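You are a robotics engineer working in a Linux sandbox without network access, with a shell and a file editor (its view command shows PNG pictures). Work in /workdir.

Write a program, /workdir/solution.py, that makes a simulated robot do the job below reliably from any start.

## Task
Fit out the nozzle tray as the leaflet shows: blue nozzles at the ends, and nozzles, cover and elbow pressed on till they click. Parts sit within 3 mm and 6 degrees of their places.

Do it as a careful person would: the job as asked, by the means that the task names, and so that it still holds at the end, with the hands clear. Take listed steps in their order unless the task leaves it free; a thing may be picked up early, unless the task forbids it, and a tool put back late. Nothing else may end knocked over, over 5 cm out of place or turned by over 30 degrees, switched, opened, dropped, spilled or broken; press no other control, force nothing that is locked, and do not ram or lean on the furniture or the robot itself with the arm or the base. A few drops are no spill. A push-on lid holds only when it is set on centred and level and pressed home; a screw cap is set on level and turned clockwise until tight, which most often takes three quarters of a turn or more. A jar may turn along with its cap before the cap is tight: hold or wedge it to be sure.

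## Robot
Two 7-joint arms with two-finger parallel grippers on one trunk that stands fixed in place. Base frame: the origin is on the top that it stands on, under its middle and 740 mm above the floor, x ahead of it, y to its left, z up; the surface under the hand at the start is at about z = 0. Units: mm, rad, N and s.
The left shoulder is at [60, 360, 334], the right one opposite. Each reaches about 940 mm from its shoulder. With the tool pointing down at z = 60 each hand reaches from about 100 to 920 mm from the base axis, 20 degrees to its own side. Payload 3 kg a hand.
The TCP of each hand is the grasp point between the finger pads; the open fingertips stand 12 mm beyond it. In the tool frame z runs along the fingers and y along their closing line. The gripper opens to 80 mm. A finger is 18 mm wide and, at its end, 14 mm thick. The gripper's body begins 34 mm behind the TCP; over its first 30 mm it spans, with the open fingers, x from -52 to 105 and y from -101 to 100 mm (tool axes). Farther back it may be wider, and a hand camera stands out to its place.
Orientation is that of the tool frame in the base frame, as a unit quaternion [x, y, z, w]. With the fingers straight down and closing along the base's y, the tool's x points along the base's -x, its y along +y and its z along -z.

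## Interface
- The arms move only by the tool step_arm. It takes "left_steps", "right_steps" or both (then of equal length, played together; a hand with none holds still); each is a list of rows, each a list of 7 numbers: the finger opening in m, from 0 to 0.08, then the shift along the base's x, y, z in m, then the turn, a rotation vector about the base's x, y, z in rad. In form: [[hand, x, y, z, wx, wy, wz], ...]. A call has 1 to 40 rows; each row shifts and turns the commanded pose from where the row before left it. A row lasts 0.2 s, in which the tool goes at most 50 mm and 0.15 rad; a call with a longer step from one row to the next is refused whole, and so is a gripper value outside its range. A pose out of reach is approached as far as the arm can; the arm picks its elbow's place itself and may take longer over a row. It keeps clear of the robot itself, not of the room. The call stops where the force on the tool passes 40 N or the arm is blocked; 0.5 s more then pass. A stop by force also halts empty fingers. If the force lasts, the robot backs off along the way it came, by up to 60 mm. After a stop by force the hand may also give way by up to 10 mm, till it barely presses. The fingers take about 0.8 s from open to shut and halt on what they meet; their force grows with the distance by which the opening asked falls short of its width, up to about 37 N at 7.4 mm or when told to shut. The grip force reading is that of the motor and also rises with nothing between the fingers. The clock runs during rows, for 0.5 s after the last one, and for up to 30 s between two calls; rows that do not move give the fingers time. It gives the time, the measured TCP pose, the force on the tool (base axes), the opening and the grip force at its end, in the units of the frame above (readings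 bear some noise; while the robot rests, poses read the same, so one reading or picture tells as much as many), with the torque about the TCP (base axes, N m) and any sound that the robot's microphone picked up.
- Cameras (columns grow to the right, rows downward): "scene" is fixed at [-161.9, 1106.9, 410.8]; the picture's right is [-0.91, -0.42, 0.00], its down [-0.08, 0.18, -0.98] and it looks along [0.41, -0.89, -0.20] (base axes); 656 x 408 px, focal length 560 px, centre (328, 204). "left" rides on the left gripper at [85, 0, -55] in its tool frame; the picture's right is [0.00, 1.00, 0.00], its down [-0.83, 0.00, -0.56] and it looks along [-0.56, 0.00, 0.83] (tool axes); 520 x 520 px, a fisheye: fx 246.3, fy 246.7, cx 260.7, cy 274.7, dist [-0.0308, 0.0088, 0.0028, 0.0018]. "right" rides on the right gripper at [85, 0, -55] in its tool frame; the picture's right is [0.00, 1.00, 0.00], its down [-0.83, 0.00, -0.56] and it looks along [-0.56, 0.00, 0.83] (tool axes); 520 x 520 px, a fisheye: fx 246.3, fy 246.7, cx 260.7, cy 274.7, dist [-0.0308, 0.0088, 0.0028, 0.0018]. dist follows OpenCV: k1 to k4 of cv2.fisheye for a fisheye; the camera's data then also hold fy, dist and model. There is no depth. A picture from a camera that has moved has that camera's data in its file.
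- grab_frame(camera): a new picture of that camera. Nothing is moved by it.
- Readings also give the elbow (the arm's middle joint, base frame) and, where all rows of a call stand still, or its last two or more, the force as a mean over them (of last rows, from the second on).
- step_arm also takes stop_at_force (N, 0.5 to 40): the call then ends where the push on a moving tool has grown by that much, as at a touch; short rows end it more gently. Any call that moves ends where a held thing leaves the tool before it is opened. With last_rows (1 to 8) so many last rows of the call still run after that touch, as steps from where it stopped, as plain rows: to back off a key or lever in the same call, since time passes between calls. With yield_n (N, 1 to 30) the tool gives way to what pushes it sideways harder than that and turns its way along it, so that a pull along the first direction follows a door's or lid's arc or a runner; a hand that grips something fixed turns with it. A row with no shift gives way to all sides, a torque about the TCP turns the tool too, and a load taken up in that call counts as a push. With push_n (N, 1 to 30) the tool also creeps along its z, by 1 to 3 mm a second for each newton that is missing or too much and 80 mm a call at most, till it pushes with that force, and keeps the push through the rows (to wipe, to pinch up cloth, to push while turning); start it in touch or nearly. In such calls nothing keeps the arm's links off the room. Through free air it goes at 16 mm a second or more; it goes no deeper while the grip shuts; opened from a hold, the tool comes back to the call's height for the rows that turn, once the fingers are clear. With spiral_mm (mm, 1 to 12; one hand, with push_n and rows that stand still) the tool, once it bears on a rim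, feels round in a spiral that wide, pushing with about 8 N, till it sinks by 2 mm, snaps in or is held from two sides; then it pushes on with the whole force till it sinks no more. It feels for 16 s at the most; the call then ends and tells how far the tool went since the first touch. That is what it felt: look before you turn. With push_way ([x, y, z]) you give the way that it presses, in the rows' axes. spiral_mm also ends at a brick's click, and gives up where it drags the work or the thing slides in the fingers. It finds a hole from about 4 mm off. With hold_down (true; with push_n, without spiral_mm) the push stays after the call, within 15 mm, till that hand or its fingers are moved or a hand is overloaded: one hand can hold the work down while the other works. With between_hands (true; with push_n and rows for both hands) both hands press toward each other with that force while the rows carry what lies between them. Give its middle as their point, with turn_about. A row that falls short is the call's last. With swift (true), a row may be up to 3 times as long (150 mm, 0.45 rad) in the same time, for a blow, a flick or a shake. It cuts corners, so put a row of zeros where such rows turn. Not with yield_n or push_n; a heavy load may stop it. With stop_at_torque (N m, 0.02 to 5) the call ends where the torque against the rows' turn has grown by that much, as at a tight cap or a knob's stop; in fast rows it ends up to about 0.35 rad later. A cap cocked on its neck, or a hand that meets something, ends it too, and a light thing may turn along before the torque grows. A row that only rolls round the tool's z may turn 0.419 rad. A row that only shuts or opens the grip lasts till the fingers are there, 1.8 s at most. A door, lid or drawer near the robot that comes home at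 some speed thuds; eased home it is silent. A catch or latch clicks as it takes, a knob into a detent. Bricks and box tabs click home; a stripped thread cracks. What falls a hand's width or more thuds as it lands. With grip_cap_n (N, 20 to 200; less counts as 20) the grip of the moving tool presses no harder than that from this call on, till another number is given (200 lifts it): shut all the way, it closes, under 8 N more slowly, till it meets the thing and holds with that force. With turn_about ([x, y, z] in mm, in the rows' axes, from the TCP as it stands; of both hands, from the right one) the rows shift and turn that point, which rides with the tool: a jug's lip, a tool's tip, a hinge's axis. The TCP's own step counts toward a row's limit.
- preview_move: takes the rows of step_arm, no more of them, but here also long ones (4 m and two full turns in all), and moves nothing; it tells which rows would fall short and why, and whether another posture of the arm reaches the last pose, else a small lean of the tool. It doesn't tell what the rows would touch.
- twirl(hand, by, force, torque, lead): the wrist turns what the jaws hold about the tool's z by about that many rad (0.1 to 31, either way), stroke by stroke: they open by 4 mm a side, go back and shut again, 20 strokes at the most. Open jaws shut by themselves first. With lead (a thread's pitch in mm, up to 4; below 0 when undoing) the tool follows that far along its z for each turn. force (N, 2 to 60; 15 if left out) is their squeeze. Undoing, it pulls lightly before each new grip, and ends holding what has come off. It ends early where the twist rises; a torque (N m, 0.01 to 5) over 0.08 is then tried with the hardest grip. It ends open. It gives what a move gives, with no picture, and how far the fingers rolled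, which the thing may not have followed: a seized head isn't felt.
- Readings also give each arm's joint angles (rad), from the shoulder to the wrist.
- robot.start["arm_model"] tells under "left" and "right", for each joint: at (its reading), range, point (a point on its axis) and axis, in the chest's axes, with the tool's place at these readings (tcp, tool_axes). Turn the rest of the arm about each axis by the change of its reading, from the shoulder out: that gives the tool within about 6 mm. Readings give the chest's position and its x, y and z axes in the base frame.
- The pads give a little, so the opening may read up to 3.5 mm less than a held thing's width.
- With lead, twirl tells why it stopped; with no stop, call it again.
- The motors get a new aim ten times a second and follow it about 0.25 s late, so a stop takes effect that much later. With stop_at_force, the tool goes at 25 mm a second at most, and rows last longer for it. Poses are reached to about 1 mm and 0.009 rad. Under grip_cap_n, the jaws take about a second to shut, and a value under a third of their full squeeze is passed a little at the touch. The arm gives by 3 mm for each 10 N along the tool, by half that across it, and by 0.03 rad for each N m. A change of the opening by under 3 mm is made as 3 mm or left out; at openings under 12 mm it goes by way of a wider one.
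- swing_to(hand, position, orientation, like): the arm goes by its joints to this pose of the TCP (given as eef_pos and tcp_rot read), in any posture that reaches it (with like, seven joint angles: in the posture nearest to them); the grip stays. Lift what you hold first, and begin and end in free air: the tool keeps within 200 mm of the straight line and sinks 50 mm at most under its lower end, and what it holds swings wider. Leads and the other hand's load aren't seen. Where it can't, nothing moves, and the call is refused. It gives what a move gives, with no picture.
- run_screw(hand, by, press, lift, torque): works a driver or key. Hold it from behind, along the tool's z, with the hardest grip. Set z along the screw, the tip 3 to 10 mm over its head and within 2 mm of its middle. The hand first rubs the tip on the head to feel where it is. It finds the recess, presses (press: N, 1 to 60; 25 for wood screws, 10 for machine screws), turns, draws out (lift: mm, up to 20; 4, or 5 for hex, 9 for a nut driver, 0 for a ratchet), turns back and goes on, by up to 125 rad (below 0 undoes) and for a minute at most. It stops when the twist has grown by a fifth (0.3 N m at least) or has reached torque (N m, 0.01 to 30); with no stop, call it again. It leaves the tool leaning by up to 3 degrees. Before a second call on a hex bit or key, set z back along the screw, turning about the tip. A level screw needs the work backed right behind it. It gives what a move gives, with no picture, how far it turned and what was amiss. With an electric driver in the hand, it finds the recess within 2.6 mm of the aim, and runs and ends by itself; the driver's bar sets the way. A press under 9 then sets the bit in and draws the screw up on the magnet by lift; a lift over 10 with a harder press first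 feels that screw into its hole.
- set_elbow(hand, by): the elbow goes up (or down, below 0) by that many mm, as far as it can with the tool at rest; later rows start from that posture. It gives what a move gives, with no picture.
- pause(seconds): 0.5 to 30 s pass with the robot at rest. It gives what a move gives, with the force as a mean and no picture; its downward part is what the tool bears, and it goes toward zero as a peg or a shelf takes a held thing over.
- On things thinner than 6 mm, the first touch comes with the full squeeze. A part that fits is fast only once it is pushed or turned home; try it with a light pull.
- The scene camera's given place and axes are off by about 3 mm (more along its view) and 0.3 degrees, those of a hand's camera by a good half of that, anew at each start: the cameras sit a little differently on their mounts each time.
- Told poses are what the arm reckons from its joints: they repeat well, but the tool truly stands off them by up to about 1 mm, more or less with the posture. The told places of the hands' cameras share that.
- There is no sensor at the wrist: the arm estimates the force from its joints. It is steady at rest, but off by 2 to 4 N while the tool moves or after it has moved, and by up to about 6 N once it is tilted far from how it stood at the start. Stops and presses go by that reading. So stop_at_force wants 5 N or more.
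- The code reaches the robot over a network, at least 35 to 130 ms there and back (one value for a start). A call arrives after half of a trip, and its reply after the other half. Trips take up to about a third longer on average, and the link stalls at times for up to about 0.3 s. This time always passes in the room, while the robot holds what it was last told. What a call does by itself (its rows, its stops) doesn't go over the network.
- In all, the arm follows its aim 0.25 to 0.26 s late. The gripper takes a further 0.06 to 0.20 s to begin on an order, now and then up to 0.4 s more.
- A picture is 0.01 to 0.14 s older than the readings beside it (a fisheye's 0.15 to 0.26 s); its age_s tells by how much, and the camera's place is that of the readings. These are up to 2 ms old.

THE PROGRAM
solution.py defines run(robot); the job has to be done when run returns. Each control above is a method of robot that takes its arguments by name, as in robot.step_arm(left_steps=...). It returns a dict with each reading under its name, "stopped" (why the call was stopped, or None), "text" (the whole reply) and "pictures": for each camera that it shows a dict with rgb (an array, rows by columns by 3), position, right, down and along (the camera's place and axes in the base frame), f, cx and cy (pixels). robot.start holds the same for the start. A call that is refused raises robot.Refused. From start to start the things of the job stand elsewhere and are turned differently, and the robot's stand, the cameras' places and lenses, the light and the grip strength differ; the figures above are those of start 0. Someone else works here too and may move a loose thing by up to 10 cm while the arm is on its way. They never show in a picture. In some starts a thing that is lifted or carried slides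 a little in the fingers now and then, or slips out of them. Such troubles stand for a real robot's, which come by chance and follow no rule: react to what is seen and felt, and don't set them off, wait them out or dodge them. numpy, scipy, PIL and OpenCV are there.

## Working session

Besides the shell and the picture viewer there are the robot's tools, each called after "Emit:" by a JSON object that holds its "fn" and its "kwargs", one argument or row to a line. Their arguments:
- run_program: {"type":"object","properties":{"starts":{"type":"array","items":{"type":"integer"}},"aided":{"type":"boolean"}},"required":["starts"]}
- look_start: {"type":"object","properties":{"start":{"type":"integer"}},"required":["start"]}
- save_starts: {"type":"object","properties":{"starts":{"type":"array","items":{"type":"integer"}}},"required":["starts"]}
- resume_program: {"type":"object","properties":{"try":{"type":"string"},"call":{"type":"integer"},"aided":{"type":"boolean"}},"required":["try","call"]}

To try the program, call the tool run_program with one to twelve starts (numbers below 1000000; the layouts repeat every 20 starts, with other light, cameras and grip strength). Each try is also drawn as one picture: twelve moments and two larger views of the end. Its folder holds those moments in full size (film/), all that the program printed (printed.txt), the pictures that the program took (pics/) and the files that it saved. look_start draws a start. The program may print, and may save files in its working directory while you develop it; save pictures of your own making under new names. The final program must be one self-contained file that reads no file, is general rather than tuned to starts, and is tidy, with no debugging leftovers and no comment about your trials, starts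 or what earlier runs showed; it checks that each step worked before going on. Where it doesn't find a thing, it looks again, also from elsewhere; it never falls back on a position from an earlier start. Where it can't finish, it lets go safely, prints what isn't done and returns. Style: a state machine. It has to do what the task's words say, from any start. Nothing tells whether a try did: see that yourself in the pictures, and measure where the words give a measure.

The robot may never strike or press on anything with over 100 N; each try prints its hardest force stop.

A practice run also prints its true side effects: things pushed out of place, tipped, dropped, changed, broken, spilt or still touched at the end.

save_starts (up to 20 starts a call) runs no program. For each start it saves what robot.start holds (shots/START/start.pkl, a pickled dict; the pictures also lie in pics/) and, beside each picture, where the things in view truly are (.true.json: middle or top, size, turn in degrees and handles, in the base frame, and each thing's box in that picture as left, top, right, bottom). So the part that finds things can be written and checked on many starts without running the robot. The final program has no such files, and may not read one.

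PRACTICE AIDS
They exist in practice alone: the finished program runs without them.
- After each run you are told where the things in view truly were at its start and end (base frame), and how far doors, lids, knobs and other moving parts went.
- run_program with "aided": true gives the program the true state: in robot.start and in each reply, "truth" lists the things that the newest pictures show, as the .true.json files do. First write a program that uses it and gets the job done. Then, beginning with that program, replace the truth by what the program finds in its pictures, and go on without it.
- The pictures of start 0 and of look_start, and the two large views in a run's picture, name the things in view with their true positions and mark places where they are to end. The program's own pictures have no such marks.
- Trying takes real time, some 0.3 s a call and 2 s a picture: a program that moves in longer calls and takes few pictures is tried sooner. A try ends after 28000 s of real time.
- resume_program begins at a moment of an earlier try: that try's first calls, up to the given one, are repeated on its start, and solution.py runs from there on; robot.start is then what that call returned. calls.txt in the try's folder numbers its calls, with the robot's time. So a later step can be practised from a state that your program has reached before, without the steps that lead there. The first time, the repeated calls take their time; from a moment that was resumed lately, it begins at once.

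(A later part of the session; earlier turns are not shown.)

```bash
cd /workdir && cat src/30_camera.py src/40_fit.py src/45_find.py
```

```text
# ---------------------------------------------------------------- pictures

MOUNT = pose((85, 0, -55), np.array([(0, 1, 0), (-0.82625, 0, -0.5633), (-0.5633, 0, 0.82625)]).T)
LENS_FIELD = 1.04


def in_sight(tool, P):
    """Which points lie within the field of the tool's camera and well in front of its own fingers."""
    eye = MOUNT[:3, 3]
    ray = unit(apply(inverse(tool), P) - eye)
    return (ray @ MOUNT[:3, 2] > np.cos(LENS_FIELD - 0.04)) & (ray[..., 0] * (TIP - eye[2]) > ray[..., 2] * (12 - eye[0]))


class View:
    """One picture of a hand's camera, with the camera's pose corrected by its calibrated mount."""

    def __init__(self, picture, gap):
        axes = np.array([picture[k] for k in ("right", "down", "along")], float).T
        u, _, vt = np.linalg.svd(axes)
        self.tool = pose(picture["position"], u @ vt) @ inverse(MOUNT)
        self.gap = gap
        self.set_mount(MOUNT)
        self.centre = np.array([picture["cx"], picture["cy"]]) - 0.5
        self.focal = np.array([picture["f"], picture["fy"]])
        self.dist = np.array(picture["dist"], float)
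        self.rgb = cv2.GaussianBlur(np.asarray(picture["rgb"], np.float32), (0, 0), 0.6)
        h, w = self.rgb.shape[:2]
        own_body = self.rgb[int(0.89 * h):int(0.95 * h), int(0.35 * w):int(0.65 * w)]
        white = np.median(own_body.reshape(-1, 3), axis=0)
        self.rgb *= white.mean() / white
        self.rgb /= np.percentile(self.rgb[int(0.1 * h):int(0.8 * h), int(0.2 * w):int(0.8 * w)].mean(-1), 90)

    def set_mount(self, mount):
        self.T = self.tool @ mount
        self.eye = self.T[:3, 3]

    def off_axis(self, P):
        return np.arccos(np.clip(unit(P - self.eye) @ self.T[:3, 2], -1, 1))

    def project(self, P):
        c = (P - self.eye) @ self.T[:3, :3]
        r = np.hypot(c[..., 0], c[..., 1]) + 1e-9
        a = np.arctan2(r, c[..., 2])
        k, a2 = self.dist, a * a
        bent = a * (1 + a2 * (k[0] + a2 * (k[1] + a2 * (k[2] + a2 * k[3]))))
        return self.centre + self.focal * c[..., :2] * (bent / r)[..., None]

    def sample(self, uv):
        uv = uv.astype(np.float32)
        return cv2.remap(self.rgb, uv[..., 0], uv[..., 1], cv2.INTER_CUBIC, borderMode=cv2.BORDER_REPLICATE)

# ---------------------------------------------------------------- fitting a shape's edges to pictures

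OPPONENT = np.array([[0.58, 0.58, 0.58], [1.4, -1.4, 0.0], [0.8, 0.8, -1.6]], np.float32)


def own_hand(view):
    """The blockers that a view always has: the hand that carries its camera."""
    return [(Shape(fingers(view.gap) + HAND_BODY[:3]), view.tool)]


def visible_outline(shape, T, view, blockers=()):
    """The shape's edges at pose T as this view shows them: points and tangents in the shape's frame."""
    P, tangent = shape.outline(apply(inverse(T), view.eye))
    world = apply(T, P)
    seen = view.off_axis(world) < LENS_FIELD - 0.05
    for blocker, at in blockers:
        back = inverse(at)
        seen &= ~blocker.hides(apply(back, world), apply(back, view.eye), 0.3)
    return P[seen], tangent[seen]


def image_normals(view, T, P, tangent):
    uv = view.project(apply(T, P))
    along = unit(view.project(apply(T, P + 0.1 * tangent)) - uv)
    return uv, np.stack([-along[:, 1], along[:, 0]], -1)


def find_edges(view, uv, normal, reach):
    """For each point the nearest strong edge along its normal: its offset in pixels and its contrast."""
    s = np.arange(-reach - 1.5, reach + 1.51, 0.5)
    side = np.stack([normal[:, 1], -normal[:, 0]], -1)
    line = uv[:, None] + s[:, None] * normal[:, None]
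    colour = sum(view.sample(line + k * side[:, None]) for k in (-1, 0, 1)) @ OPPONENT.T / 3
    slope = np.linalg.norm(colour[:, 4:] - colour[:, :-4], axis=-1)
    slope /= np.sqrt(colour[..., 0].mean(1, keepdims=True) + 0.1)
    left, mid, right, s = slope[:, :-2], slope[:, 1:-1], slope[:, 2:], s[3:-3]
    merit = np.sqrt(mid) * ((mid >= left) & (mid > right)) * np.exp(-0.7 * (s / reach) ** 2)
    i, k = np.arange(len(uv)), merit.argmax(1)
    left, mid, right = left[i, k], mid[i, k], right[i, k]
    offset = s[k] + 0.25 * (left - right) / np.minimum(left - 2 * mid + right, -1e-6)
    found = merit[i, k] > 0
    return np.where(found, offset, 0), np.where(found, mid, 0)


class Fit:
    """A fitted pose, with the share of the outline that lies on edges of the pictures."""

    def __init__(self, T, support):
        self.T, self.support = T, support


def fit_edges(shape, T, sights, sigma, frame=None, reaches=(5, 3, 2, 1.5)):
    """Refine pose T on sights, a list of (view, blockers).

    sigma tells how far the pose may stray along and about the axes of frame (mm, degrees; by default
    the base's axes at the shape's origin).
    """
    frame = pose(T[:3, 3]) if frame is None else frame
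    rest = inverse(frame) @ T
    sigma = np.r_[sigma[:3], np.radians(sigma[3:])]
    free = np.flatnonzero(sigma)

    def placed(x):
        full = np.zeros(6)
        full[free] = x * sigma[free]
        return frame @ twist(full) @ rest

    x, support = np.zeros(len(free)), 0.0
    for reach in reaches:
        now, found = placed(x), []
        for view, blockers in sights:
            P, tangent = visible_outline(shape, now, view, blockers)
            if len(P):
                uv, normal = image_normals(view, now, P, tangent)
                offset, contrast = find_edges(view, uv, normal, reach)
                found.append((view, P, uv + offset[:, None] * normal, normal, contrast))
        if not found:
            return Fit(T, 0.0)

        def misses(y):
            at = placed(y)
            return np.concatenate([((v.project(apply(at, P)) - aim) * n).sum(1) for v, P, aim, n, _ in found])

        contrast = np.concatenate([f[4] for f in found])
        trust = np.clip((contrast - 0.03) / 0.15, 0, 1)
        r = misses(x)
        J = np.stack([(misses(x + 0.01 * e) - r) / 0.01 for e in np.eye(len(x))], 1)
        dx = np.zeros(len(x))
        for scale in (1.0, 0.6, 0.4, 0.3):
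            w = trust / (1 + ((r + J @ dx) / (scale * reach)) ** 2) ** 2
            dx = -np.linalg.solve(J.T @ (w[:, None] * J) + np.eye(len(x)), J.T @ (w * r) + x)
        x = x + dx
        support = float(np.mean((np.abs(misses(x)) < 0.8) & (contrast > 0.06)))
    return Fit(placed(x), support)


def search_edges(shape, T, sights, spans, steps, frame=None):
    """The pose near T whose outline lies best on edges, from a grid along and about the axes of frame."""
    frame = pose(T[:3, 3]) if frame is None else frame
    ticks = [step * np.arange(-int(span / step), int(span / step) + 1) for span, step in zip(spans, steps)]
    moves = np.stack(np.meshgrid(*ticks), -1).reshape(-1, 6)
    poses = np.tile(np.eye(4), (len(moves), 1, 1))
    poses[:, :3, 3], poses[:, :3, :3] = moves[:, :3], Rotation.from_rotvec(np.radians(moves[:, 3:])).as_matrix()
    poses = frame @ poses @ inverse(frame) @ T
    strengths = []
    for view, blockers in sights:
        P, tangent = visible_outline(shape, T, view, blockers)
        if len(P):
            _, normal = image_normals(view, T, P, tangent)
            uv = view.project(P @ poses[:, :3, :3].transpose(0, 2, 1) + poses[:, None, :3, 3])
            one, other = (view.sample(uv + k * normal) @ OPPONENT.T for k in (1.3, -1.3))
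            step = np.linalg.norm(one - other, axis=-1) / np.sqrt(np.abs(one + other)[..., 0] / 2 + 0.1)
            strengths.append(step / (step + 0.25))
    if not strengths:
        return T
    farness = ((moves / np.maximum(spans, 1e-6)) ** 2).sum(1)
    return poses[(np.hstack(strengths).mean(1) - 0.01 * farness).argmax()]


def calibrate_mount(view):
    """Where the camera truly sits on the hand, from its own open finger pads; None if they are not made out."""
    marks = pad_marks(view.gap)
    P, tangent = marks.outline(np.zeros(3))
    _, normal = image_normals(view, view.tool, P, tangent)
    lateral = np.arange(-4, 4.1, 0.8)
    offsets = np.stack(np.meshgrid(lateral, lateral, np.arange(-9, 9.1)), -1).reshape(-1, 3) @ MOUNT[:3, :3].T
    uv = view.project(apply(view.tool, P[None] + offsets[:, None]))
    one, other = (np.abs(view.sample(uv + k * normal).mean(-1)) + 0.02 for k in (1.5, -1.5))
    start = view.tool @ pose(offsets[np.abs(np.log(one / other)).sum(1).argmax()])
    fit = fit_edges(marks, start, [(view, ())], (3, 3, 3, 0, 0, 0), reaches=(2, 1.5, 1.5))
    return inverse(fit.T) @ view.tool @ MOUNT if fit.support > 0.6 else None

# ---------------------------------------------------------------- finding things by colour and silhouette

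# Mean and spread of each material in log(r / b), log(r b / g g) and log brightness, after white balance.
MATERIALS = {
    "wood": ((0.50, -0.12, -0.28), (0.11, 0.04, 0.30)),
    "rack": ((0.66, -0.10, -0.45), (0.13, 0.05, 0.35)),
    "shade": ((0.80, -0.18, -1.30), (0.25, 0.10, 0.40)),
    "table": ((-0.11, -0.07, -0.27), (0.05, 0.03, 0.20)),
    "liner": ((-0.17, 0.0, -0.38), (0.05, 0.03, 0.22)),
    "cover": ((-0.03, -0.04, -0.02), (0.045, 0.03, 0.14)),
    "white": ((0.06, -0.03, 0.10), (0.09, 0.035, 0.30)),
    "dark": ((-0.03, 0.0, -1.6), (0.20, 0.12, 0.45)),
    "blue": ((-1.0, -0.04, -0.5), (0.25, 0.12, 0.45)),
    "red": ((1.15, 0.34, -0.5), (0.25, 0.10, 0.40)),
    "brass": ((0.95, -0.55, -0.7), (0.25, 0.18, 0.45)),
}
PLAN_HEIGHT = 20.0


def material_shares(rgb):
    r, g, b = np.moveaxis(np.log(np.maximum(rgb, 0) + 0.02), -1, 0)
    feature = np.stack([r - b, r + b - 2 * g, (r + g + b) / 3], -1)
    odds = {name: (1 + (((feature - np.float32(mean)) / np.float32(spread)) ** 2).sum(-1) / 6) ** -4.5
            / np.float32(np.prod(spread)) for name, (mean, spread) in MATERIALS.items()}
    total = sum(odds.values())
    return {name: value / total for name, value in odds.items()}


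def disc(size):
    return cv2.getStructuringElement(cv2.MORPH_ELLIPSE, (int(size) | 1,) * 2)


class Plan:
    """A view thrown on a level plane, a pixel a millimetre, with the share of each material in each pixel."""

    def __init__(self, view):
        self.view = view
        half = int(min(1.6 * (view.eye[2] - PLAN_HEIGHT), 440))
        self.corner = view.eye[:2] - half
        x, y = np.meshgrid(*[np.arange(2 * half, dtype=np.float32)] * 2)
        self.points = np.stack([x + self.corner[0], y + self.corner[1], np.full_like(x, PLAN_HEIGHT)], -1)
        self.valid = in_sight(view.tool, self.points)
        self.rgb = cv2.GaussianBlur(view.sample(view.project(self.points)), (0, 0), 0.6)
        self.shares = material_shares(self.rgb)

    def pixels(self, P):
        eye = self.view.eye
        scale = (eye[2] - PLAN_HEIGHT) / np.maximum(eye[2] - P[..., 2:], 5)
        return eye[:2] + (P[..., :2] - eye[:2]) * scale - self.corner

    def point(self, pixel, z):
        eye = self.view.eye
        return np.r_[eye[:2] + (pixel + self.corner - eye[:2]) * (eye[2] - z) / (eye[2] - PLAN_HEIGHT), z]

    def silhouette(self, shape, T, origin=(0, 0), size=None, scale=1.0):
        mask = np.zeros(self.valid.shape if size is None else (size, size), np.uint8)
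        for corners in shape.corners:
            hull = cv2.convexHull(((self.pixels(apply(T, corners)) - origin) * scale * 16).astype(np.int32))
            cv2.fillConvexPoly(mask, hull, 255, cv2.LINE_AA, 4)
        return mask > 180

    def likeness(self, kind):
        """How much each pixel looks like the kind; for small things, beyond what its wider surroundings do."""
        like = sum(weight * self.shares[name] for name, weight in kind.paint.items())
        if not kind.plate:
            wide = cv2.morphologyEx(cv2.blur(like, (3, 3)), cv2.MORPH_OPEN, np.ones((2 * kind.width + 3,) * 2))
            like = np.maximum(like - wide, 0) / np.maximum(1 - wide, 0.25)
        return like * self.valid

    def match(self, kind, like, pixel, search, poses):
        """Slide the silhouettes of the poses about the pixel; gives (overlap, pose) for each, the best first."""
        scale, radius = (0.4, 210) if kind.plate else (1.0, 45)
        size, wide = int(2 * radius * scale), int(2 * (radius + search) * scale)
        warp = np.c_[np.eye(2), radius + search - pixel] * scale
        window = cv2.warpAffine(cv2.blur(like, (int(1 / scale) | 1,) * 2), warp, (wide, wide))
        scored = []
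        for T in poses:
            inside = self.silhouette(kind.shape, T, pixel - radius, size, scale).astype(np.float32)
            band = cv2.dilate(inside, disc(11)) - cv2.dilate(inside, disc(3))
            overlap = (cv2.matchTemplate(window, inside, cv2.TM_CCORR)
                       / (cv2.matchTemplate(window, band, cv2.TM_CCORR) + inside.sum() + 1))
            _, best, _, at = cv2.minMaxLoc(overlap)
            moved = self.point(self.pixels(T[:3, 3]) + np.array(at) / scale - search, T[2, 3])
            scored.append((best, pose(moved, T[:3, :3])))
        return sorted(scored, key=lambda item: -item[0])


class Thing:
    """A thing of some kind at a pose, with the view in which it was last found."""

    def __init__(self, kind, T, view=None, score=1.0):
        self.kind, self.T, self.view, self.score = kind, T, view, score

    @property
    def middle(self):
        return apply(self.T, self.kind.points.mean(0))

    @property
    def merit(self):
        return self.score - np.linalg.norm(self.view.eye - self.middle) / 1000

    def shows_from(self, tool):
        return in_sight(tool, apply(self.T, self.kind.points)).mean() > 0.9

    @property
    def upright(self):
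        return angle(self.T[:3, 2], EZ) < 35


def blobs(like, kind):
    """The largest patches that look like the kind: their middle pixel, how far to search from it, and their mask."""
    solid = cv2.morphologyEx((cv2.blur(like, (3, 3)) > 0.35).astype(np.uint8), cv2.MORPH_OPEN, disc(0.35 * kind.width))
    _, labels, boxes, centres = cv2.connectedComponentsWithStats(solid)
    for label in 1 + np.argsort(-boxes[1:, 4])[:4 if kind.plate else 14]:
        search = int(np.clip(boxes[label, 2:4].max() / 2, 10, 120 if kind.plate else 25))
        if boxes[label, 4] > kind.least_area:
            yield centres[label], search, labels == label


def find_things(plan, kind, poses_at, taken, blockers):
    """The things of a kind that a plan shows outside the taken pixels; poses_at(pixel) tells how they could rest."""
    like = plan.likeness(kind) * ~taken
    sigma = (4, 4, 6, 3, 3, 3) if kind.plate else (2, 2, 1, 2, 2, 8)
    found = []
    for pixel, search, blob in blobs(like, kind):
        while (like * blob).sum() > kind.least_area:
            things = []
            for overlap, T in distinct(plan.match(kind, like, pixel, search, poses_at(pixel)), 1 if kind.plate else 3):
                fit = fit_edges(kind.shape, T, [(plan.view, blockers)], sigma)
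                things.append(Thing(kind, fit.T, plan.view, (overlap + fit.support) / 2))
            best = max(things, key=lambda thing: thing.score, default=None)
            if best is None or best.score < (0.6 if kind.plate else 0.48):
                break
            found.append(best)
            like = like * ~cv2.dilate(plan.silhouette(kind.shape, best.T).astype(np.uint8), disc(5)).astype(bool)
    return sorted(found, key=lambda thing: -thing.score)


def distinct(matches, most):
    """The best matches that are good enough and differ in how they are turned."""
    kept = []
    for overlap, T in matches:
        if overlap > max(0.3, matches[0][0] - 0.15) and len(kept) < most:
            if all(np.linalg.norm(rotation_between(T, other)) > 0.6 for _, other in kept):
                kept.append((overlap, T))
    return kept


def find_kit(views):
    """The kit's frame: first from the wooden board with the dark tray on it, then from the edges of both."""
    cell, half = 4.0, 120
    x, y = np.meshgrid(cell * np.arange(-half, 175 + half), cell * np.arange(-125 - half, 125 + half))
    P = np.stack([x, y, np.full_like(x, BOARD_TOP)], -1)
    total, seen = np.zeros(x.shape), np.zeros(x.shape)
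    for view in views:
        shares = material_shares(view.sample(view.project(P)))
        total += in_sight(view.tool, P) * (shares["wood"] + shares["rack"] - 0.15)
        seen += in_sight(view.tool, P)
    wood, best = np.float32(total / np.maximum(seen, 1)), (-np.inf, None)
    window = P[:2 * half, :2 * half] - P[half, half] * (1, 1, 0)
    for yaw in range(-130, -49, 2):
        Q = apply(turn(EZ, -yaw), window)
        outside = BOARD.distance(Q)
        pattern = 2.0 * ((outside <= 0) & (TRAY.distance(Q) > 0)) - (outside < 30)
        _, score, _, (i, j) = cv2.minMaxLoc(cv2.matchTemplate(wood, np.float32(pattern), cv2.TM_CCORR))
        best = max(best, (score, pose(P[j + half, i + half] * (1, 1, 0)) @ turn(EZ, yaw)), key=lambda item: item[0])
    sights = [(view, own_hand(view)) for view in views]
    T = search_edges(KIT, best[1], sights, (9, 9, 0, 0, 0, 2), (1.5, 1.5, 1, 1, 1, 0.4))
    fit = fit_edges(KIT, T, sights, (4, 4, 0, 0, 0, 2))
    return fit.T if fit.support > 0.35 else None


def find_leaflet(views, kit):
    """The leaflet's foot: the line behind the board along which the table gives way to bright paper."""
    x, y = np.meshgrid(np.arange(-520, 521, 4.0), np.arange(BOARD.hi[1] + 4, BOARD.hi[1] + 160))
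    P = apply(kit, np.stack([x, y, np.ones_like(x)], -1))
    total, seen = np.zeros(x.shape), np.zeros(x.shape)
    for view in views:
        near, far = (view.sample(view.project(P + k * kit[:3, 1]))[..., 0] for k in (-4, 4))
        total += in_sight(view.tool, P) * np.clip(np.log(np.abs(far) + 0.02) - np.log(np.abs(near) + 0.02), 0, 0.6)
        seen += in_sight(view.tool, P)
    step, best = np.float32(total / np.maximum(seen, 1)), (0.12, None)
    for yaw in np.arange(-12, 12.1, 0.5):
        along = np.arange(-LEAFLET_WIDTH // 8, LEAFLET_WIDTH // 8 + 1)
        rise = np.round(4 * along * np.tan(np.radians(yaw))).astype(int)
        score = np.mean([np.roll(step, (-j, -i), (0, 1)) for i, j in zip(along, rise)], axis=0)
        at = np.unravel_index(score.argmax(), score.shape)
        best = max(best, (score[at], kit @ shift(x[at], y[at]) @ turn(EZ, yaw)), key=lambda item: item[0])
    return None if best[1] is None else best[1] @ turn(EX, -LEAFLET_LEAN)
```

```bash
cd /workdir && cat src/47_scene.py src/50_arm.py src/55_plan.py
```

```text
# ---------------------------------------------------------------- what stands where

class Scene:
    """The kit, the leaflet, the loose parts and those that are fitted."""

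    def __init__(self):
        self.kit, self.leaflet, self.tray, self.loose, self.fitted = None, None, None, [], []

    def set_up(self, views):
        self.kit = find_kit(views)
        if self.kit is not None:
            self.leaflet, self.tray = find_leaflet(views, self.kit), Thing(EMPTY_TRAY, self.kit)

    def grounds(self, without=None):
        """The level faces that a thing can rest on, as (box, pose)."""
        faces = [(box, self.kit) for box in (BOARD, RACK, STAND, TRAY.solids[0])]
        plates = [t for t in self.loose + self.fitted if t.kind.plate and t.kind is not without]
        return faces + [(t.kind.shape.solids[0], t.T) for t in plates]

    def ground(self, p, without=None):
        heights = [0.0]
        for box, T in self.grounds(without):
            q = apply(inverse(T), p)
            if np.all((box.lo < q)[:2] & (q < box.hi)[:2]):
                heights.append(apply(T, (q[0], q[1], box.hi[2]))[2])
        return max(heights)

    def resting_poses(self, plan, kind, pixel):
        """How a thing seen at the pixel could rest: on the lowest ground that this line of sight allows."""
        if kind.plate:
            p = plan.point(pixel, BOARD_TOP + 10) - 10 * EZ
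            return [pose(p) @ turn(EZ, yaw) @ rest for rest, yaws in kind.rests for yaw in yaws]
        poses = []
        for rest, yaws in kind.rests:
            height = apply(rest, kind.points.mean(0))[2]
            if apply(rest, kind.points)[:, 2].min() < -2:
                sockets = [apply(self.kit, (x, y, 0)) for x, y in SOCKETS]
                places = [p + self.ground(p) * EZ for p in sockets]
                places = [p for p in places if np.linalg.norm(plan.pixels(p + height * EZ) - pixel) < 14]
            else:
                level = 0.0
                while self.ground(plan.point(pixel, level + height)) > level + 1.5:
                    level += 1
                places = [plan.point(pixel, level + height) - height * EZ]
                places[0][2] = max(self.ground(places[0]), level - 2) if level else 0.0
            poses += [pose(p) @ turn(EZ, yaw) @ rest for p in places for yaw in yaws]
        return poses

    def blockers(self, without=None):
        """What can hide a thing's edges."""
        things = [(t.kind.shape, t.T) for t in [self.tray] + self.fitted if t is not without]
        return things + [(Shape([RACK, STAND]), self.kit)]

    def taken(self, plan, kind):
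        """The pixels that belong to something else than a loose thing of this kind."""
        taken = ~plan.valid
        if self.leaflet is not None:
            eye, P = apply(inverse(self.leaflet), plan.view.eye), apply(inverse(self.leaflet), plan.points)
            crossing = eye[0] + (P[..., 0] - eye[0]) * eye[1] / np.minimum(eye[1] - P[..., 1], -1e-6)
            taken |= (P[..., 1] > -1) & (np.abs(crossing) < LEAFLET_WIDTH / 2 + 25)
        known = [(t.kind.shape, t.T) for t in self.fitted if kind.plate or not t.kind.plate]
        if kind.plate:
            known.append((TRAY, self.kit))
        else:
            known += [(Shape(t.kind.shape.solids[-1:]), t.T) for t in self.loose + self.fitted if t.kind.plate]
        for shape, T in known:
            taken |= cv2.dilate(plan.silhouette(shape, T).astype(np.uint8), disc(5)).astype(bool)
        return taken

    def base(self, step):
        return next(t for t in [self.tray] + self.fitted if t.kind is step.base)

    def seat(self, step):
        return self.base(step).T @ step.seat

    def spacing(self, P, without=None):
        """How far each point is from all that stands on the board and the table."""
        solids = [(FIXTURES, self.kit)] + [(t.kind.shape, t.T) for t in self.loose + self.fitted if t is not without]
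        solids += [(LEAFLET, self.leaflet)] if self.leaflet is not None else []
        return np.min([shape.distance(apply(inverse(T), P)) for shape, T in solids], axis=0)

    def over_ground(self, P):
        return np.minimum(P[..., 2], BOARD.distance(apply(inverse(self.kit), P)))

    def room(self, tool, gap):
        """How near the hand comes to anything; its height over the ground counts 2 mm more."""
        P = apply(tool, hand_points(round(gap)))
        return min(self.spacing(P).min(), self.over_ground(P + 2 * EZ).min())

    def update(self, plan, kinds=PARTS):
        """Take in a plan: forget the loose things that it shows to be gone, and note those that it shows."""
        view = plan.view
        for kind in kinds:
            like = plan.likeness(kind)
            for old in [t for t in self.loose if t.kind is kind and t.shows_from(view.tool)]:
                if angle(view.eye - old.middle, EZ) < 40 and like[plan.silhouette(kind.shape, old.T)].mean() < 0.2:
                    self.loose.remove(old)
            for new in find_things(plan, kind, lambda pixel: self.resting_poses(plan, kind, pixel),
                                   self.taken(plan, kind), self.blockers() + own_hand(view)):
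                same = [t for t in self.loose if t.kind is kind
                        and np.linalg.norm(t.middle - new.middle) < (150 if kind.plate else 14)]
                firm = [(t.kind.shape, t.T) for t in self.loose + self.fitted if t.kind.plate and t not in same]
                firm += [(FIXTURES, self.kit)] + ([(LEAFLET, self.leaflet)] if self.leaflet is not None else [])
                if not new.shows_from(view.tool) or any(shape.distance(apply(inverse(T), new.middle)) < 1 for shape, T in firm):
                    continue
                if all(new.merit > t.merit - (0 if t.view is view else 0.1) for t in same):
                    self.loose = [t for t in self.loose if t not in same] + [new]

# ---------------------------------------------------------------- the arms

ROW_SHIFT, ROW_TURN = 45.0, 0.14
REACH = (262, 778)
ROLL_SPAN = 156
TRAVEL_HEIGHT = 122.0
GIVE = 0.3


class Trouble(Exception):
    """A step did not go as planned."""


def rows_between(A, B, step=ROW_SHIFT):
    return max(np.linalg.norm((B - A)[:3, 3]) / step, np.linalg.norm(rotation_between(A, B)) / ROW_TURN)


def lean_of(T):
    """The rotation vector by which the tool leans out of the upright."""
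    return unit(np.cross(-EZ, T[:3, 2])) * np.radians(angle(-EZ, T[:3, 2]))


def yaw_of(T):
    return heading(-Rotation.from_rotvec(-lean_of(T)).apply(T[:3, 0]))


def upright(T):
    return pointing_down(T[:3, 3], yaw_of(T))


class Arm:
    """One arm with its gripper and camera. Poses are kept in the frame in which its camera's place is told."""

    def __init__(self, robot, side, readings):
        self.robot, self.side, self.readings = robot, side, readings
        self.sign = 1 if side == "left" else -1
        self.shoulder = np.array([60.0, self.sign * 360.0, 334.0])
        self.home = pointing_down((330, self.sign * 600, 300), 0)
        self.opening, self.mount, self.biases, self.unreached = 80.0, None, [], []
        self.aim = self.take(robot.start).tool

    @property
    def gap(self):
        return self.readings[self.side + "_finger_gap"]

    @property
    def measured(self):
        return pose(self.readings[self.side + "_eef_pos"] + np.median(self.biases[-5:], axis=0),
                    Rotation.from_quat(self.readings[self.side + "_tcp_rot"]).as_matrix())

    def take(self, reply):
        view = View(reply["pictures"][self.side], self.gap)
        if self.mount is None and self.gap > 70:
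            self.mount = calibrate_mount(view)
        if self.mount is not None:
            view.set_mount(self.mount)
        self.biases.append(view.tool[:3, 3] - self.readings[self.side + "_eef_pos"])
        return view

    def look(self):
        return self.take(self.robot.grab_frame(camera=self.side))

    def polar(self, T):
        """A pose as azimuth, radius, height, roll and lean about the shoulder, where the roll has no jump."""
        d = T[:3, 3] - self.shoulder
        return np.r_[heading(d), np.hypot(*d[:2]), T[2, 3], wrap(yaw_of(T) - heading(d) + 45 * self.sign), lean_of(T)[:2]]

    def from_polar(self, q):
        azimuth, radius, z, roll = q[:4]
        p = self.shoulder + radius * turn(EZ, azimuth)[:3, 0]
        return twist([p[0], p[1], z, q[4], q[5], 0]) @ pointing_down((0, 0, 0), roll + azimuth - 45 * self.sign)

    def strain(self, T):
        """0 where the pose is easily reached, growing toward the arm's limits, and infinite beyond them."""
        radius = np.hypot(*(apply(T, (0, 0, -200)) - self.shoulder)[:2])
        roll = abs(self.polar(T)[3])
        if not REACH[0] <= radius <= REACH[1] or roll > ROLL_SPAN or any(rows_between(T, U, 15) < 2 for U in self.unreached):
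            return np.inf
        return roll / 400 + max(0, roll - 125) / 15 + max(0, REACH[0] + 25 - radius, radius - REACH[1] + 30) / 15

    def reaches(self, T):
        return self.strain(T) < np.inf

    def follow(self, path, opening=None, **options):
        """Run through the poses, one a row. A stop or a row that falls short ends it and is told in the reply."""
        self.opening = self.opening if opening is None else opening
        for first in range(0, len(path), 40):
            poses = [self.aim] + path[first:first + 40]
            rows = [[self.opening / 1000, *(B[:3, 3] - A[:3, 3]) / 1000, *rotation_between(A, B)]
                    for A, B in zip(poses, poses[1:])]
            reply = self.robot.step_arm(**{self.side + "_steps": np.array(rows).tolist()}, **options)
            self.readings.update(reply)
            self.aim = poses[-1]
            reply["halted"] = reply["stopped"] or ("out of reach" if "out of reach" in reply["text"] else None)
            if reply["halted"] == "out of reach":
                self.unreached.append(path[-1])
            if reply["halted"] and "row's line" in reply["halted"]:
                way = unit(poses[-1][:3, 3] - poses[0][:3, 3])
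                self.aim = pose(way * (way @ (self.measured - poses[-1])[:3, 3])) @ poses[-1]
            elif reply["halted"] or "push_n" in options:
                self.aim = self.measured
            if reply["halted"]:
                break
        return reply

    def line(self, goal, step=ROW_SHIFT, start=None):
        start = self.aim if start is None else start
        n = int(np.ceil(rows_between(start, goal, step) - 1e-6))
        return [blend(start, goal, (i + 1) / n) for i in range(n)]

    def sweep(self, start, goal):
        """A straight way that keeps off the shoulder, with the wrist rolling the way its joint allows."""
        a, b = self.polar(start), self.polar(goal)

        def at(s):
            q, d = a + s * (b - a), blend(start, goal, s)[:3, 3] - self.shoulder
            return self.from_polar([heading(d), max(np.hypot(*d[:2]), min(q[1], REACH[0] + 15)), *q[2:]])

        n = 1
        while True:
            path = [at(s) for s in np.linspace(0, 1, n + 1)]
            longest = max(rows_between(A, B) for A, B in zip(path, path[1:]))
            if longest <= 1:
                return path[1:]
            n = int(n * longest) + 1

    def go(self, path, opening=None):
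        """Follow a path through free air and come to rest at its end."""
        halted = self.follow(path + (path[-1:] or [self.aim]), opening)["halted"]
        if halted:
            raise Trouble(f"the {self.side} arm was halted: {halted}")

    def move(self, goal, opening=None, step=ROW_SHIFT):
        self.go(self.line(goal, step), opening)

    def travel(self, goal, opening=None, limit=np.inf):
        """Rise, draw back behind the limit in x, swing round the shoulder, and come forward and down on the goal."""
        high = [at_height(T, max(T[2, 3], TRAVEL_HEIGHT)) for T in (self.aim, goal)]
        back = [shift(min(0, limit + 0.5 * (T[2, 3] - TRAVEL_HEIGHT) - T[0, 3])) @ T for T in high]
        self.go(self.line(high[0]) + self.line(back[0], start=high[0]) + self.sweep(*back)
                + self.line(high[1], start=back[1]) + self.line(goal, start=high[1]), opening)

    def feel(self, goal, force=8, step=2):
        """Go slowly toward the goal and stop at a touch; tells how far short of it the tool is."""
        halted = self.follow(self.line(goal, step) + [goal], stop_at_force=force)["halted"]
        if halted == "out of reach":
            raise Trouble(f"the {self.side} arm falls short")
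        return np.linalg.norm((self.measured - goal)[:3, 3]) if halted else 0.0

    def push(self, force, lowest):
        """Press down by steps till a click, that force, or that lowest height; ease off and tell if it clicked."""
        clicked, pressing = False, 0.0
        for _ in range(12):
            reply = self.follow(self.line(raised(self.aim, -2), 1))
            clicked, pressing = "heard" in reply, reply[self.side + "_ft_force"][2]
            if clicked or reply["halted"] or pressing > force or self.measured[2, 3] < lowest:
                break
        return "heard" in self.follow([raised(self.aim, GIVE * max(0, pressing - 2))]) or clicked

    def grip(self, opening):
        self.follow([self.aim], opening)
        return self.gap

# ---------------------------------------------------------------- choosing grips and poses by their cost

RELEASE, DRAG = 4.5, 28.0
HAND_OVER_COST, LAY_DOWN_COST = 1.0, 7.0
MIDDLE = np.array([390.0, 0.0, 125.0])

Choice = namedtuple("Choice", "cost pose")
Grip = namedtuple("Grip", "cost arm tool opening width")
Drag = namedtuple("Drag", "cost arm tool way")
NO_CHOICE = Choice(np.inf, None)


def cheapest(choices):
    return min(choices, key=lambda choice: choice.cost, default=NO_CHOICE)


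def tightness(room):
    return 3 * max(0.0, 3.5 - room)


def ways_to_take(thing):
    """The ways to take a thing from above: cost, tool pose, and the thing's width between the pads."""
    kind, T = thing.kind, thing.T
    if thing.upright:
        if angle(T[:3, 2], EZ) < 6:
            T = pose(T[:3, 3]) @ turn(EZ, heading(T[:3, 0]))
        for yaw, lean in product([t for t in kind.turns if t < 180], (0, 15, -15)):
            for grip in kind.top_grips(lean):
                yield abs(lean) / 3, T @ turn(EZ, yaw) @ grip, kind.top[1]
        return
    yaw, deep = heading(T[:3, 2]), kind.width / 2 - 2
    for (along, width), flip, lean, bite in product(kind.sides, (0, 180), (0, 15, -15, -30), (deep, 0.6 * deep)):
        tool = pointing_down(apply(T, (0, 0, along)), yaw + flip) @ turn(EY, lean) @ shift(z=bite - TIP)
        yield abs(lean) / 15 + (bite < deep) + (width == kind.width), tool, width


class Planner:
    """Chooses how to take, pass on, lay down and fit a part. A hold is a part's pose in its holder's tool frame."""

    def __init__(self, scene, arms):
        self.scene, self.arms = scene, arms
        self.chance = np.random.default_rng(0)

    def other(self, arm):
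        return self.arms[self.arms[0] is arm]

    def picking(self, step, thing, variety=0.0):
        """The best grip on a thing, counting what has to follow from it; variety brings other grips into play."""
        grips = []
        for cost, tool, width in ways_to_take(thing):
            strains = [(arm.strain(tool), arm) for arm in self.arms]
            if min(strain for strain, _ in strains) < np.inf:
                for margin, extra in ((12, 0), (7, 1)):
                    total = cost + extra + tightness(self.scene.room(tool, width + margin))
                    total += variety * self.chance.random()
                    grips += [Grip(total + strain, arm, tool, width + margin, width) for strain, arm in strains]
        best = Grip(np.inf, None, None, 0, 0)
        for grip in sorted(grips, key=lambda grip: grip.cost):
            if grip.cost >= best.cost:
                break
            hold = inverse(grip.tool) @ thing.T
            rest = min(cheapest(self.seatings(step, grip.arm, hold)).cost,
                       self.taking(step, grip.arm, hold, grip.width).cost, LAY_DOWN_COST)
            best = cheapest([best, grip._replace(cost=grip.cost + rest)])
        return best

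    def seatings(self, step, arm, hold):
        """The turns about the seat's axis in which this arm can reach to fit the part."""
        if angle(hold[:3, 2], -EZ) < 28:
            for turned in (turn(EZ, yaw) for yaw in step.kind.turns):
                strain = arm.strain(self.scene.seat(step) @ turned @ inverse(hold))
                if strain < np.inf:
                    yield Choice(strain, turned)

    def fitting(self, step, arm, hold):
        """Of those turns, the one that leaves the fingers most room to open."""
        seat, gap = self.scene.seat(step), step.kind.top[1] + RELEASE
        return cheapest(Choice(strain + tightness(self.scene.room(seat @ turned @ inverse(hold), gap)) / 3, turned)
                        for strain, turned in self.seatings(step, arm, hold))

    @staticmethod
    def meeting(giver, hold):
        """Where the giver holds a part out, top first, so that both hands lean alike."""
        lean = angle(hold[:3, 2], -EZ) / 2
        return pointing_down(MIDDLE + 50 * giver.sign * EY, -90 * giver.sign) @ turn(EY, -lean)

    def taking(self, step, giver, hold, width):
        """The top grip in which the other hand best takes the part over."""
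        choices, taker = [], self.other(giver)
        if hold[0, 2] < -0.7:
            for grip in step.kind.top_grips():
                cost = HAND_OVER_COST + taker.strain(self.meeting(giver, hold) @ hold @ grip)
                room = hand_shape(width).distance(apply(hold @ grip, hand_points(step.kind.top[1] + 12))).min()
                if cost < np.inf and room > 1.5:
                    cost += tightness(room) + cheapest(self.seatings(step, taker, inverse(grip))).cost
                    choices.append(Choice(cost, grip))
        return cheapest(choices)

    def laying(self, kind, arm, hold, rest):
        """A free place on the board, handy for both arms, for a part that rests with the tilt of pose rest."""
        kit, choices = self.scene.kit, []
        rest = pose(R=rest[:3, :3])
        rest = raised(rest, BOARD_TOP - apply(rest, kind.points)[:, 2].min())
        outline = apply(rest, kind.points[::3])
        wanted = 12 if kind.plate else 32
        spots = apply(kit, [(x, y, 0) for x in range(-320, 321, 20) for y in range(70, 211, 20)])
        for spot, yaw in product(spots[self.scene.spacing(spots + 20 * EZ) > wanted / 2 + 8], ROUND):
            T = pose(spot) @ turn(EZ, yaw) @ rest
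            cost = np.linalg.norm((spot - MIDDLE)[:2]) / 100
            if angle(T[:3, 2], EZ) > 45:
                cost += max(0, abs(heading(T[:3, 2])) - 30) / 10
            choices.append(Choice(cost, T))
        best = NO_CHOICE
        for cost, T in sorted(choices, key=lambda choice: choice.cost):
            if cost >= best.cost:
                break
            P = apply(T @ inverse(rest), outline)
            inner = apply(inverse(kit), P)
            if np.all((BOARD.lo + 12 < inner)[:, :2] & (inner < BOARD.hi - 12)[:, :2]):
                cost += arm.strain(T @ inverse(hold))
                if cost < best.cost:
                    cost += max(0, wanted - self.scene.spacing(P).min()) * 8 / wanted
                    best = cheapest([best, Choice(cost + tightness(self.scene.room(T @ inverse(hold), 45)), T)])
        return best

    def dragging(self, thing):
        """How the shut fingertips, set on a lying part's back, draw it into the open: arm, tool pose and way."""
        body = thing.kind.shape.solids[0]
        back = apply(thing.T, (body.a + body.b) / 2) + body.ra * EZ
        P, ground = apply(thing.T, thing.kind.points), back[2] - 2 * body.ra
        ways = []
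        for yaw in ROUND:
            way = turn(EZ, yaw)[:3, 0]
            moved = P + np.array([5, 10, 18, 30])[:, None, None] * way
            spacing = self.scene.spacing(moved, thing).min(1)
            if abs(self.scene.ground(back + 45 * way) - ground) < 2:
                ways.append(Choice(4 * max(0, -spacing.min()) - np.minimum(spacing, 18).mean(), way))
        drags = []
        for cost, way in sorted(ways, key=lambda choice: choice.cost)[:3]:
            for arm, turned in product(self.arms, range(0, 360, 90)):
                tool = pointing_down(back + TIP * EZ - (3 if turned % 180 else 0) * way, heading(way) + turned)
                strain = arm.strain(tool) + arm.strain(pose(DRAG * way) @ tool)
                if strain < np.inf:
                    room = min(self.scene.room(pose(s * way + 4 * EZ) @ tool, 0) for s in (0, DRAG / 2, DRAG))
                    drags.append(Drag(cost + strain + tightness(room) + 2 * (turned % 180 == 0), arm, tool, way))
        return min(drags, key=lambda drag: drag.cost, default=None)

    def viewing(self, arm, p, yaw, heights, thing=None):
        """A pose of the tool from which its camera looks down on point p and, if one is given, on all of a thing."""
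        choices = []
        for z, turned, back in product(heights, range(-180, 180, 30), (60, 30, 0)):
            T = pointing_down((p[0], p[1], z), yaw + turned) @ shift(-back)
            choices.append(Choice((z - heights[0]) / 20 + abs(turned) / 45 + (60 - back) / 30 + arm.strain(T), T))
        for choice in sorted(choices, key=lambda choice: choice.cost):
            if choice.cost < np.inf and (thing is None or thing.shows_from(choice.pose)):
                if self.scene.kit is None or self.scene.room(choice.pose, 80) > 12:
                    return choice
        return NO_CHOICE
```

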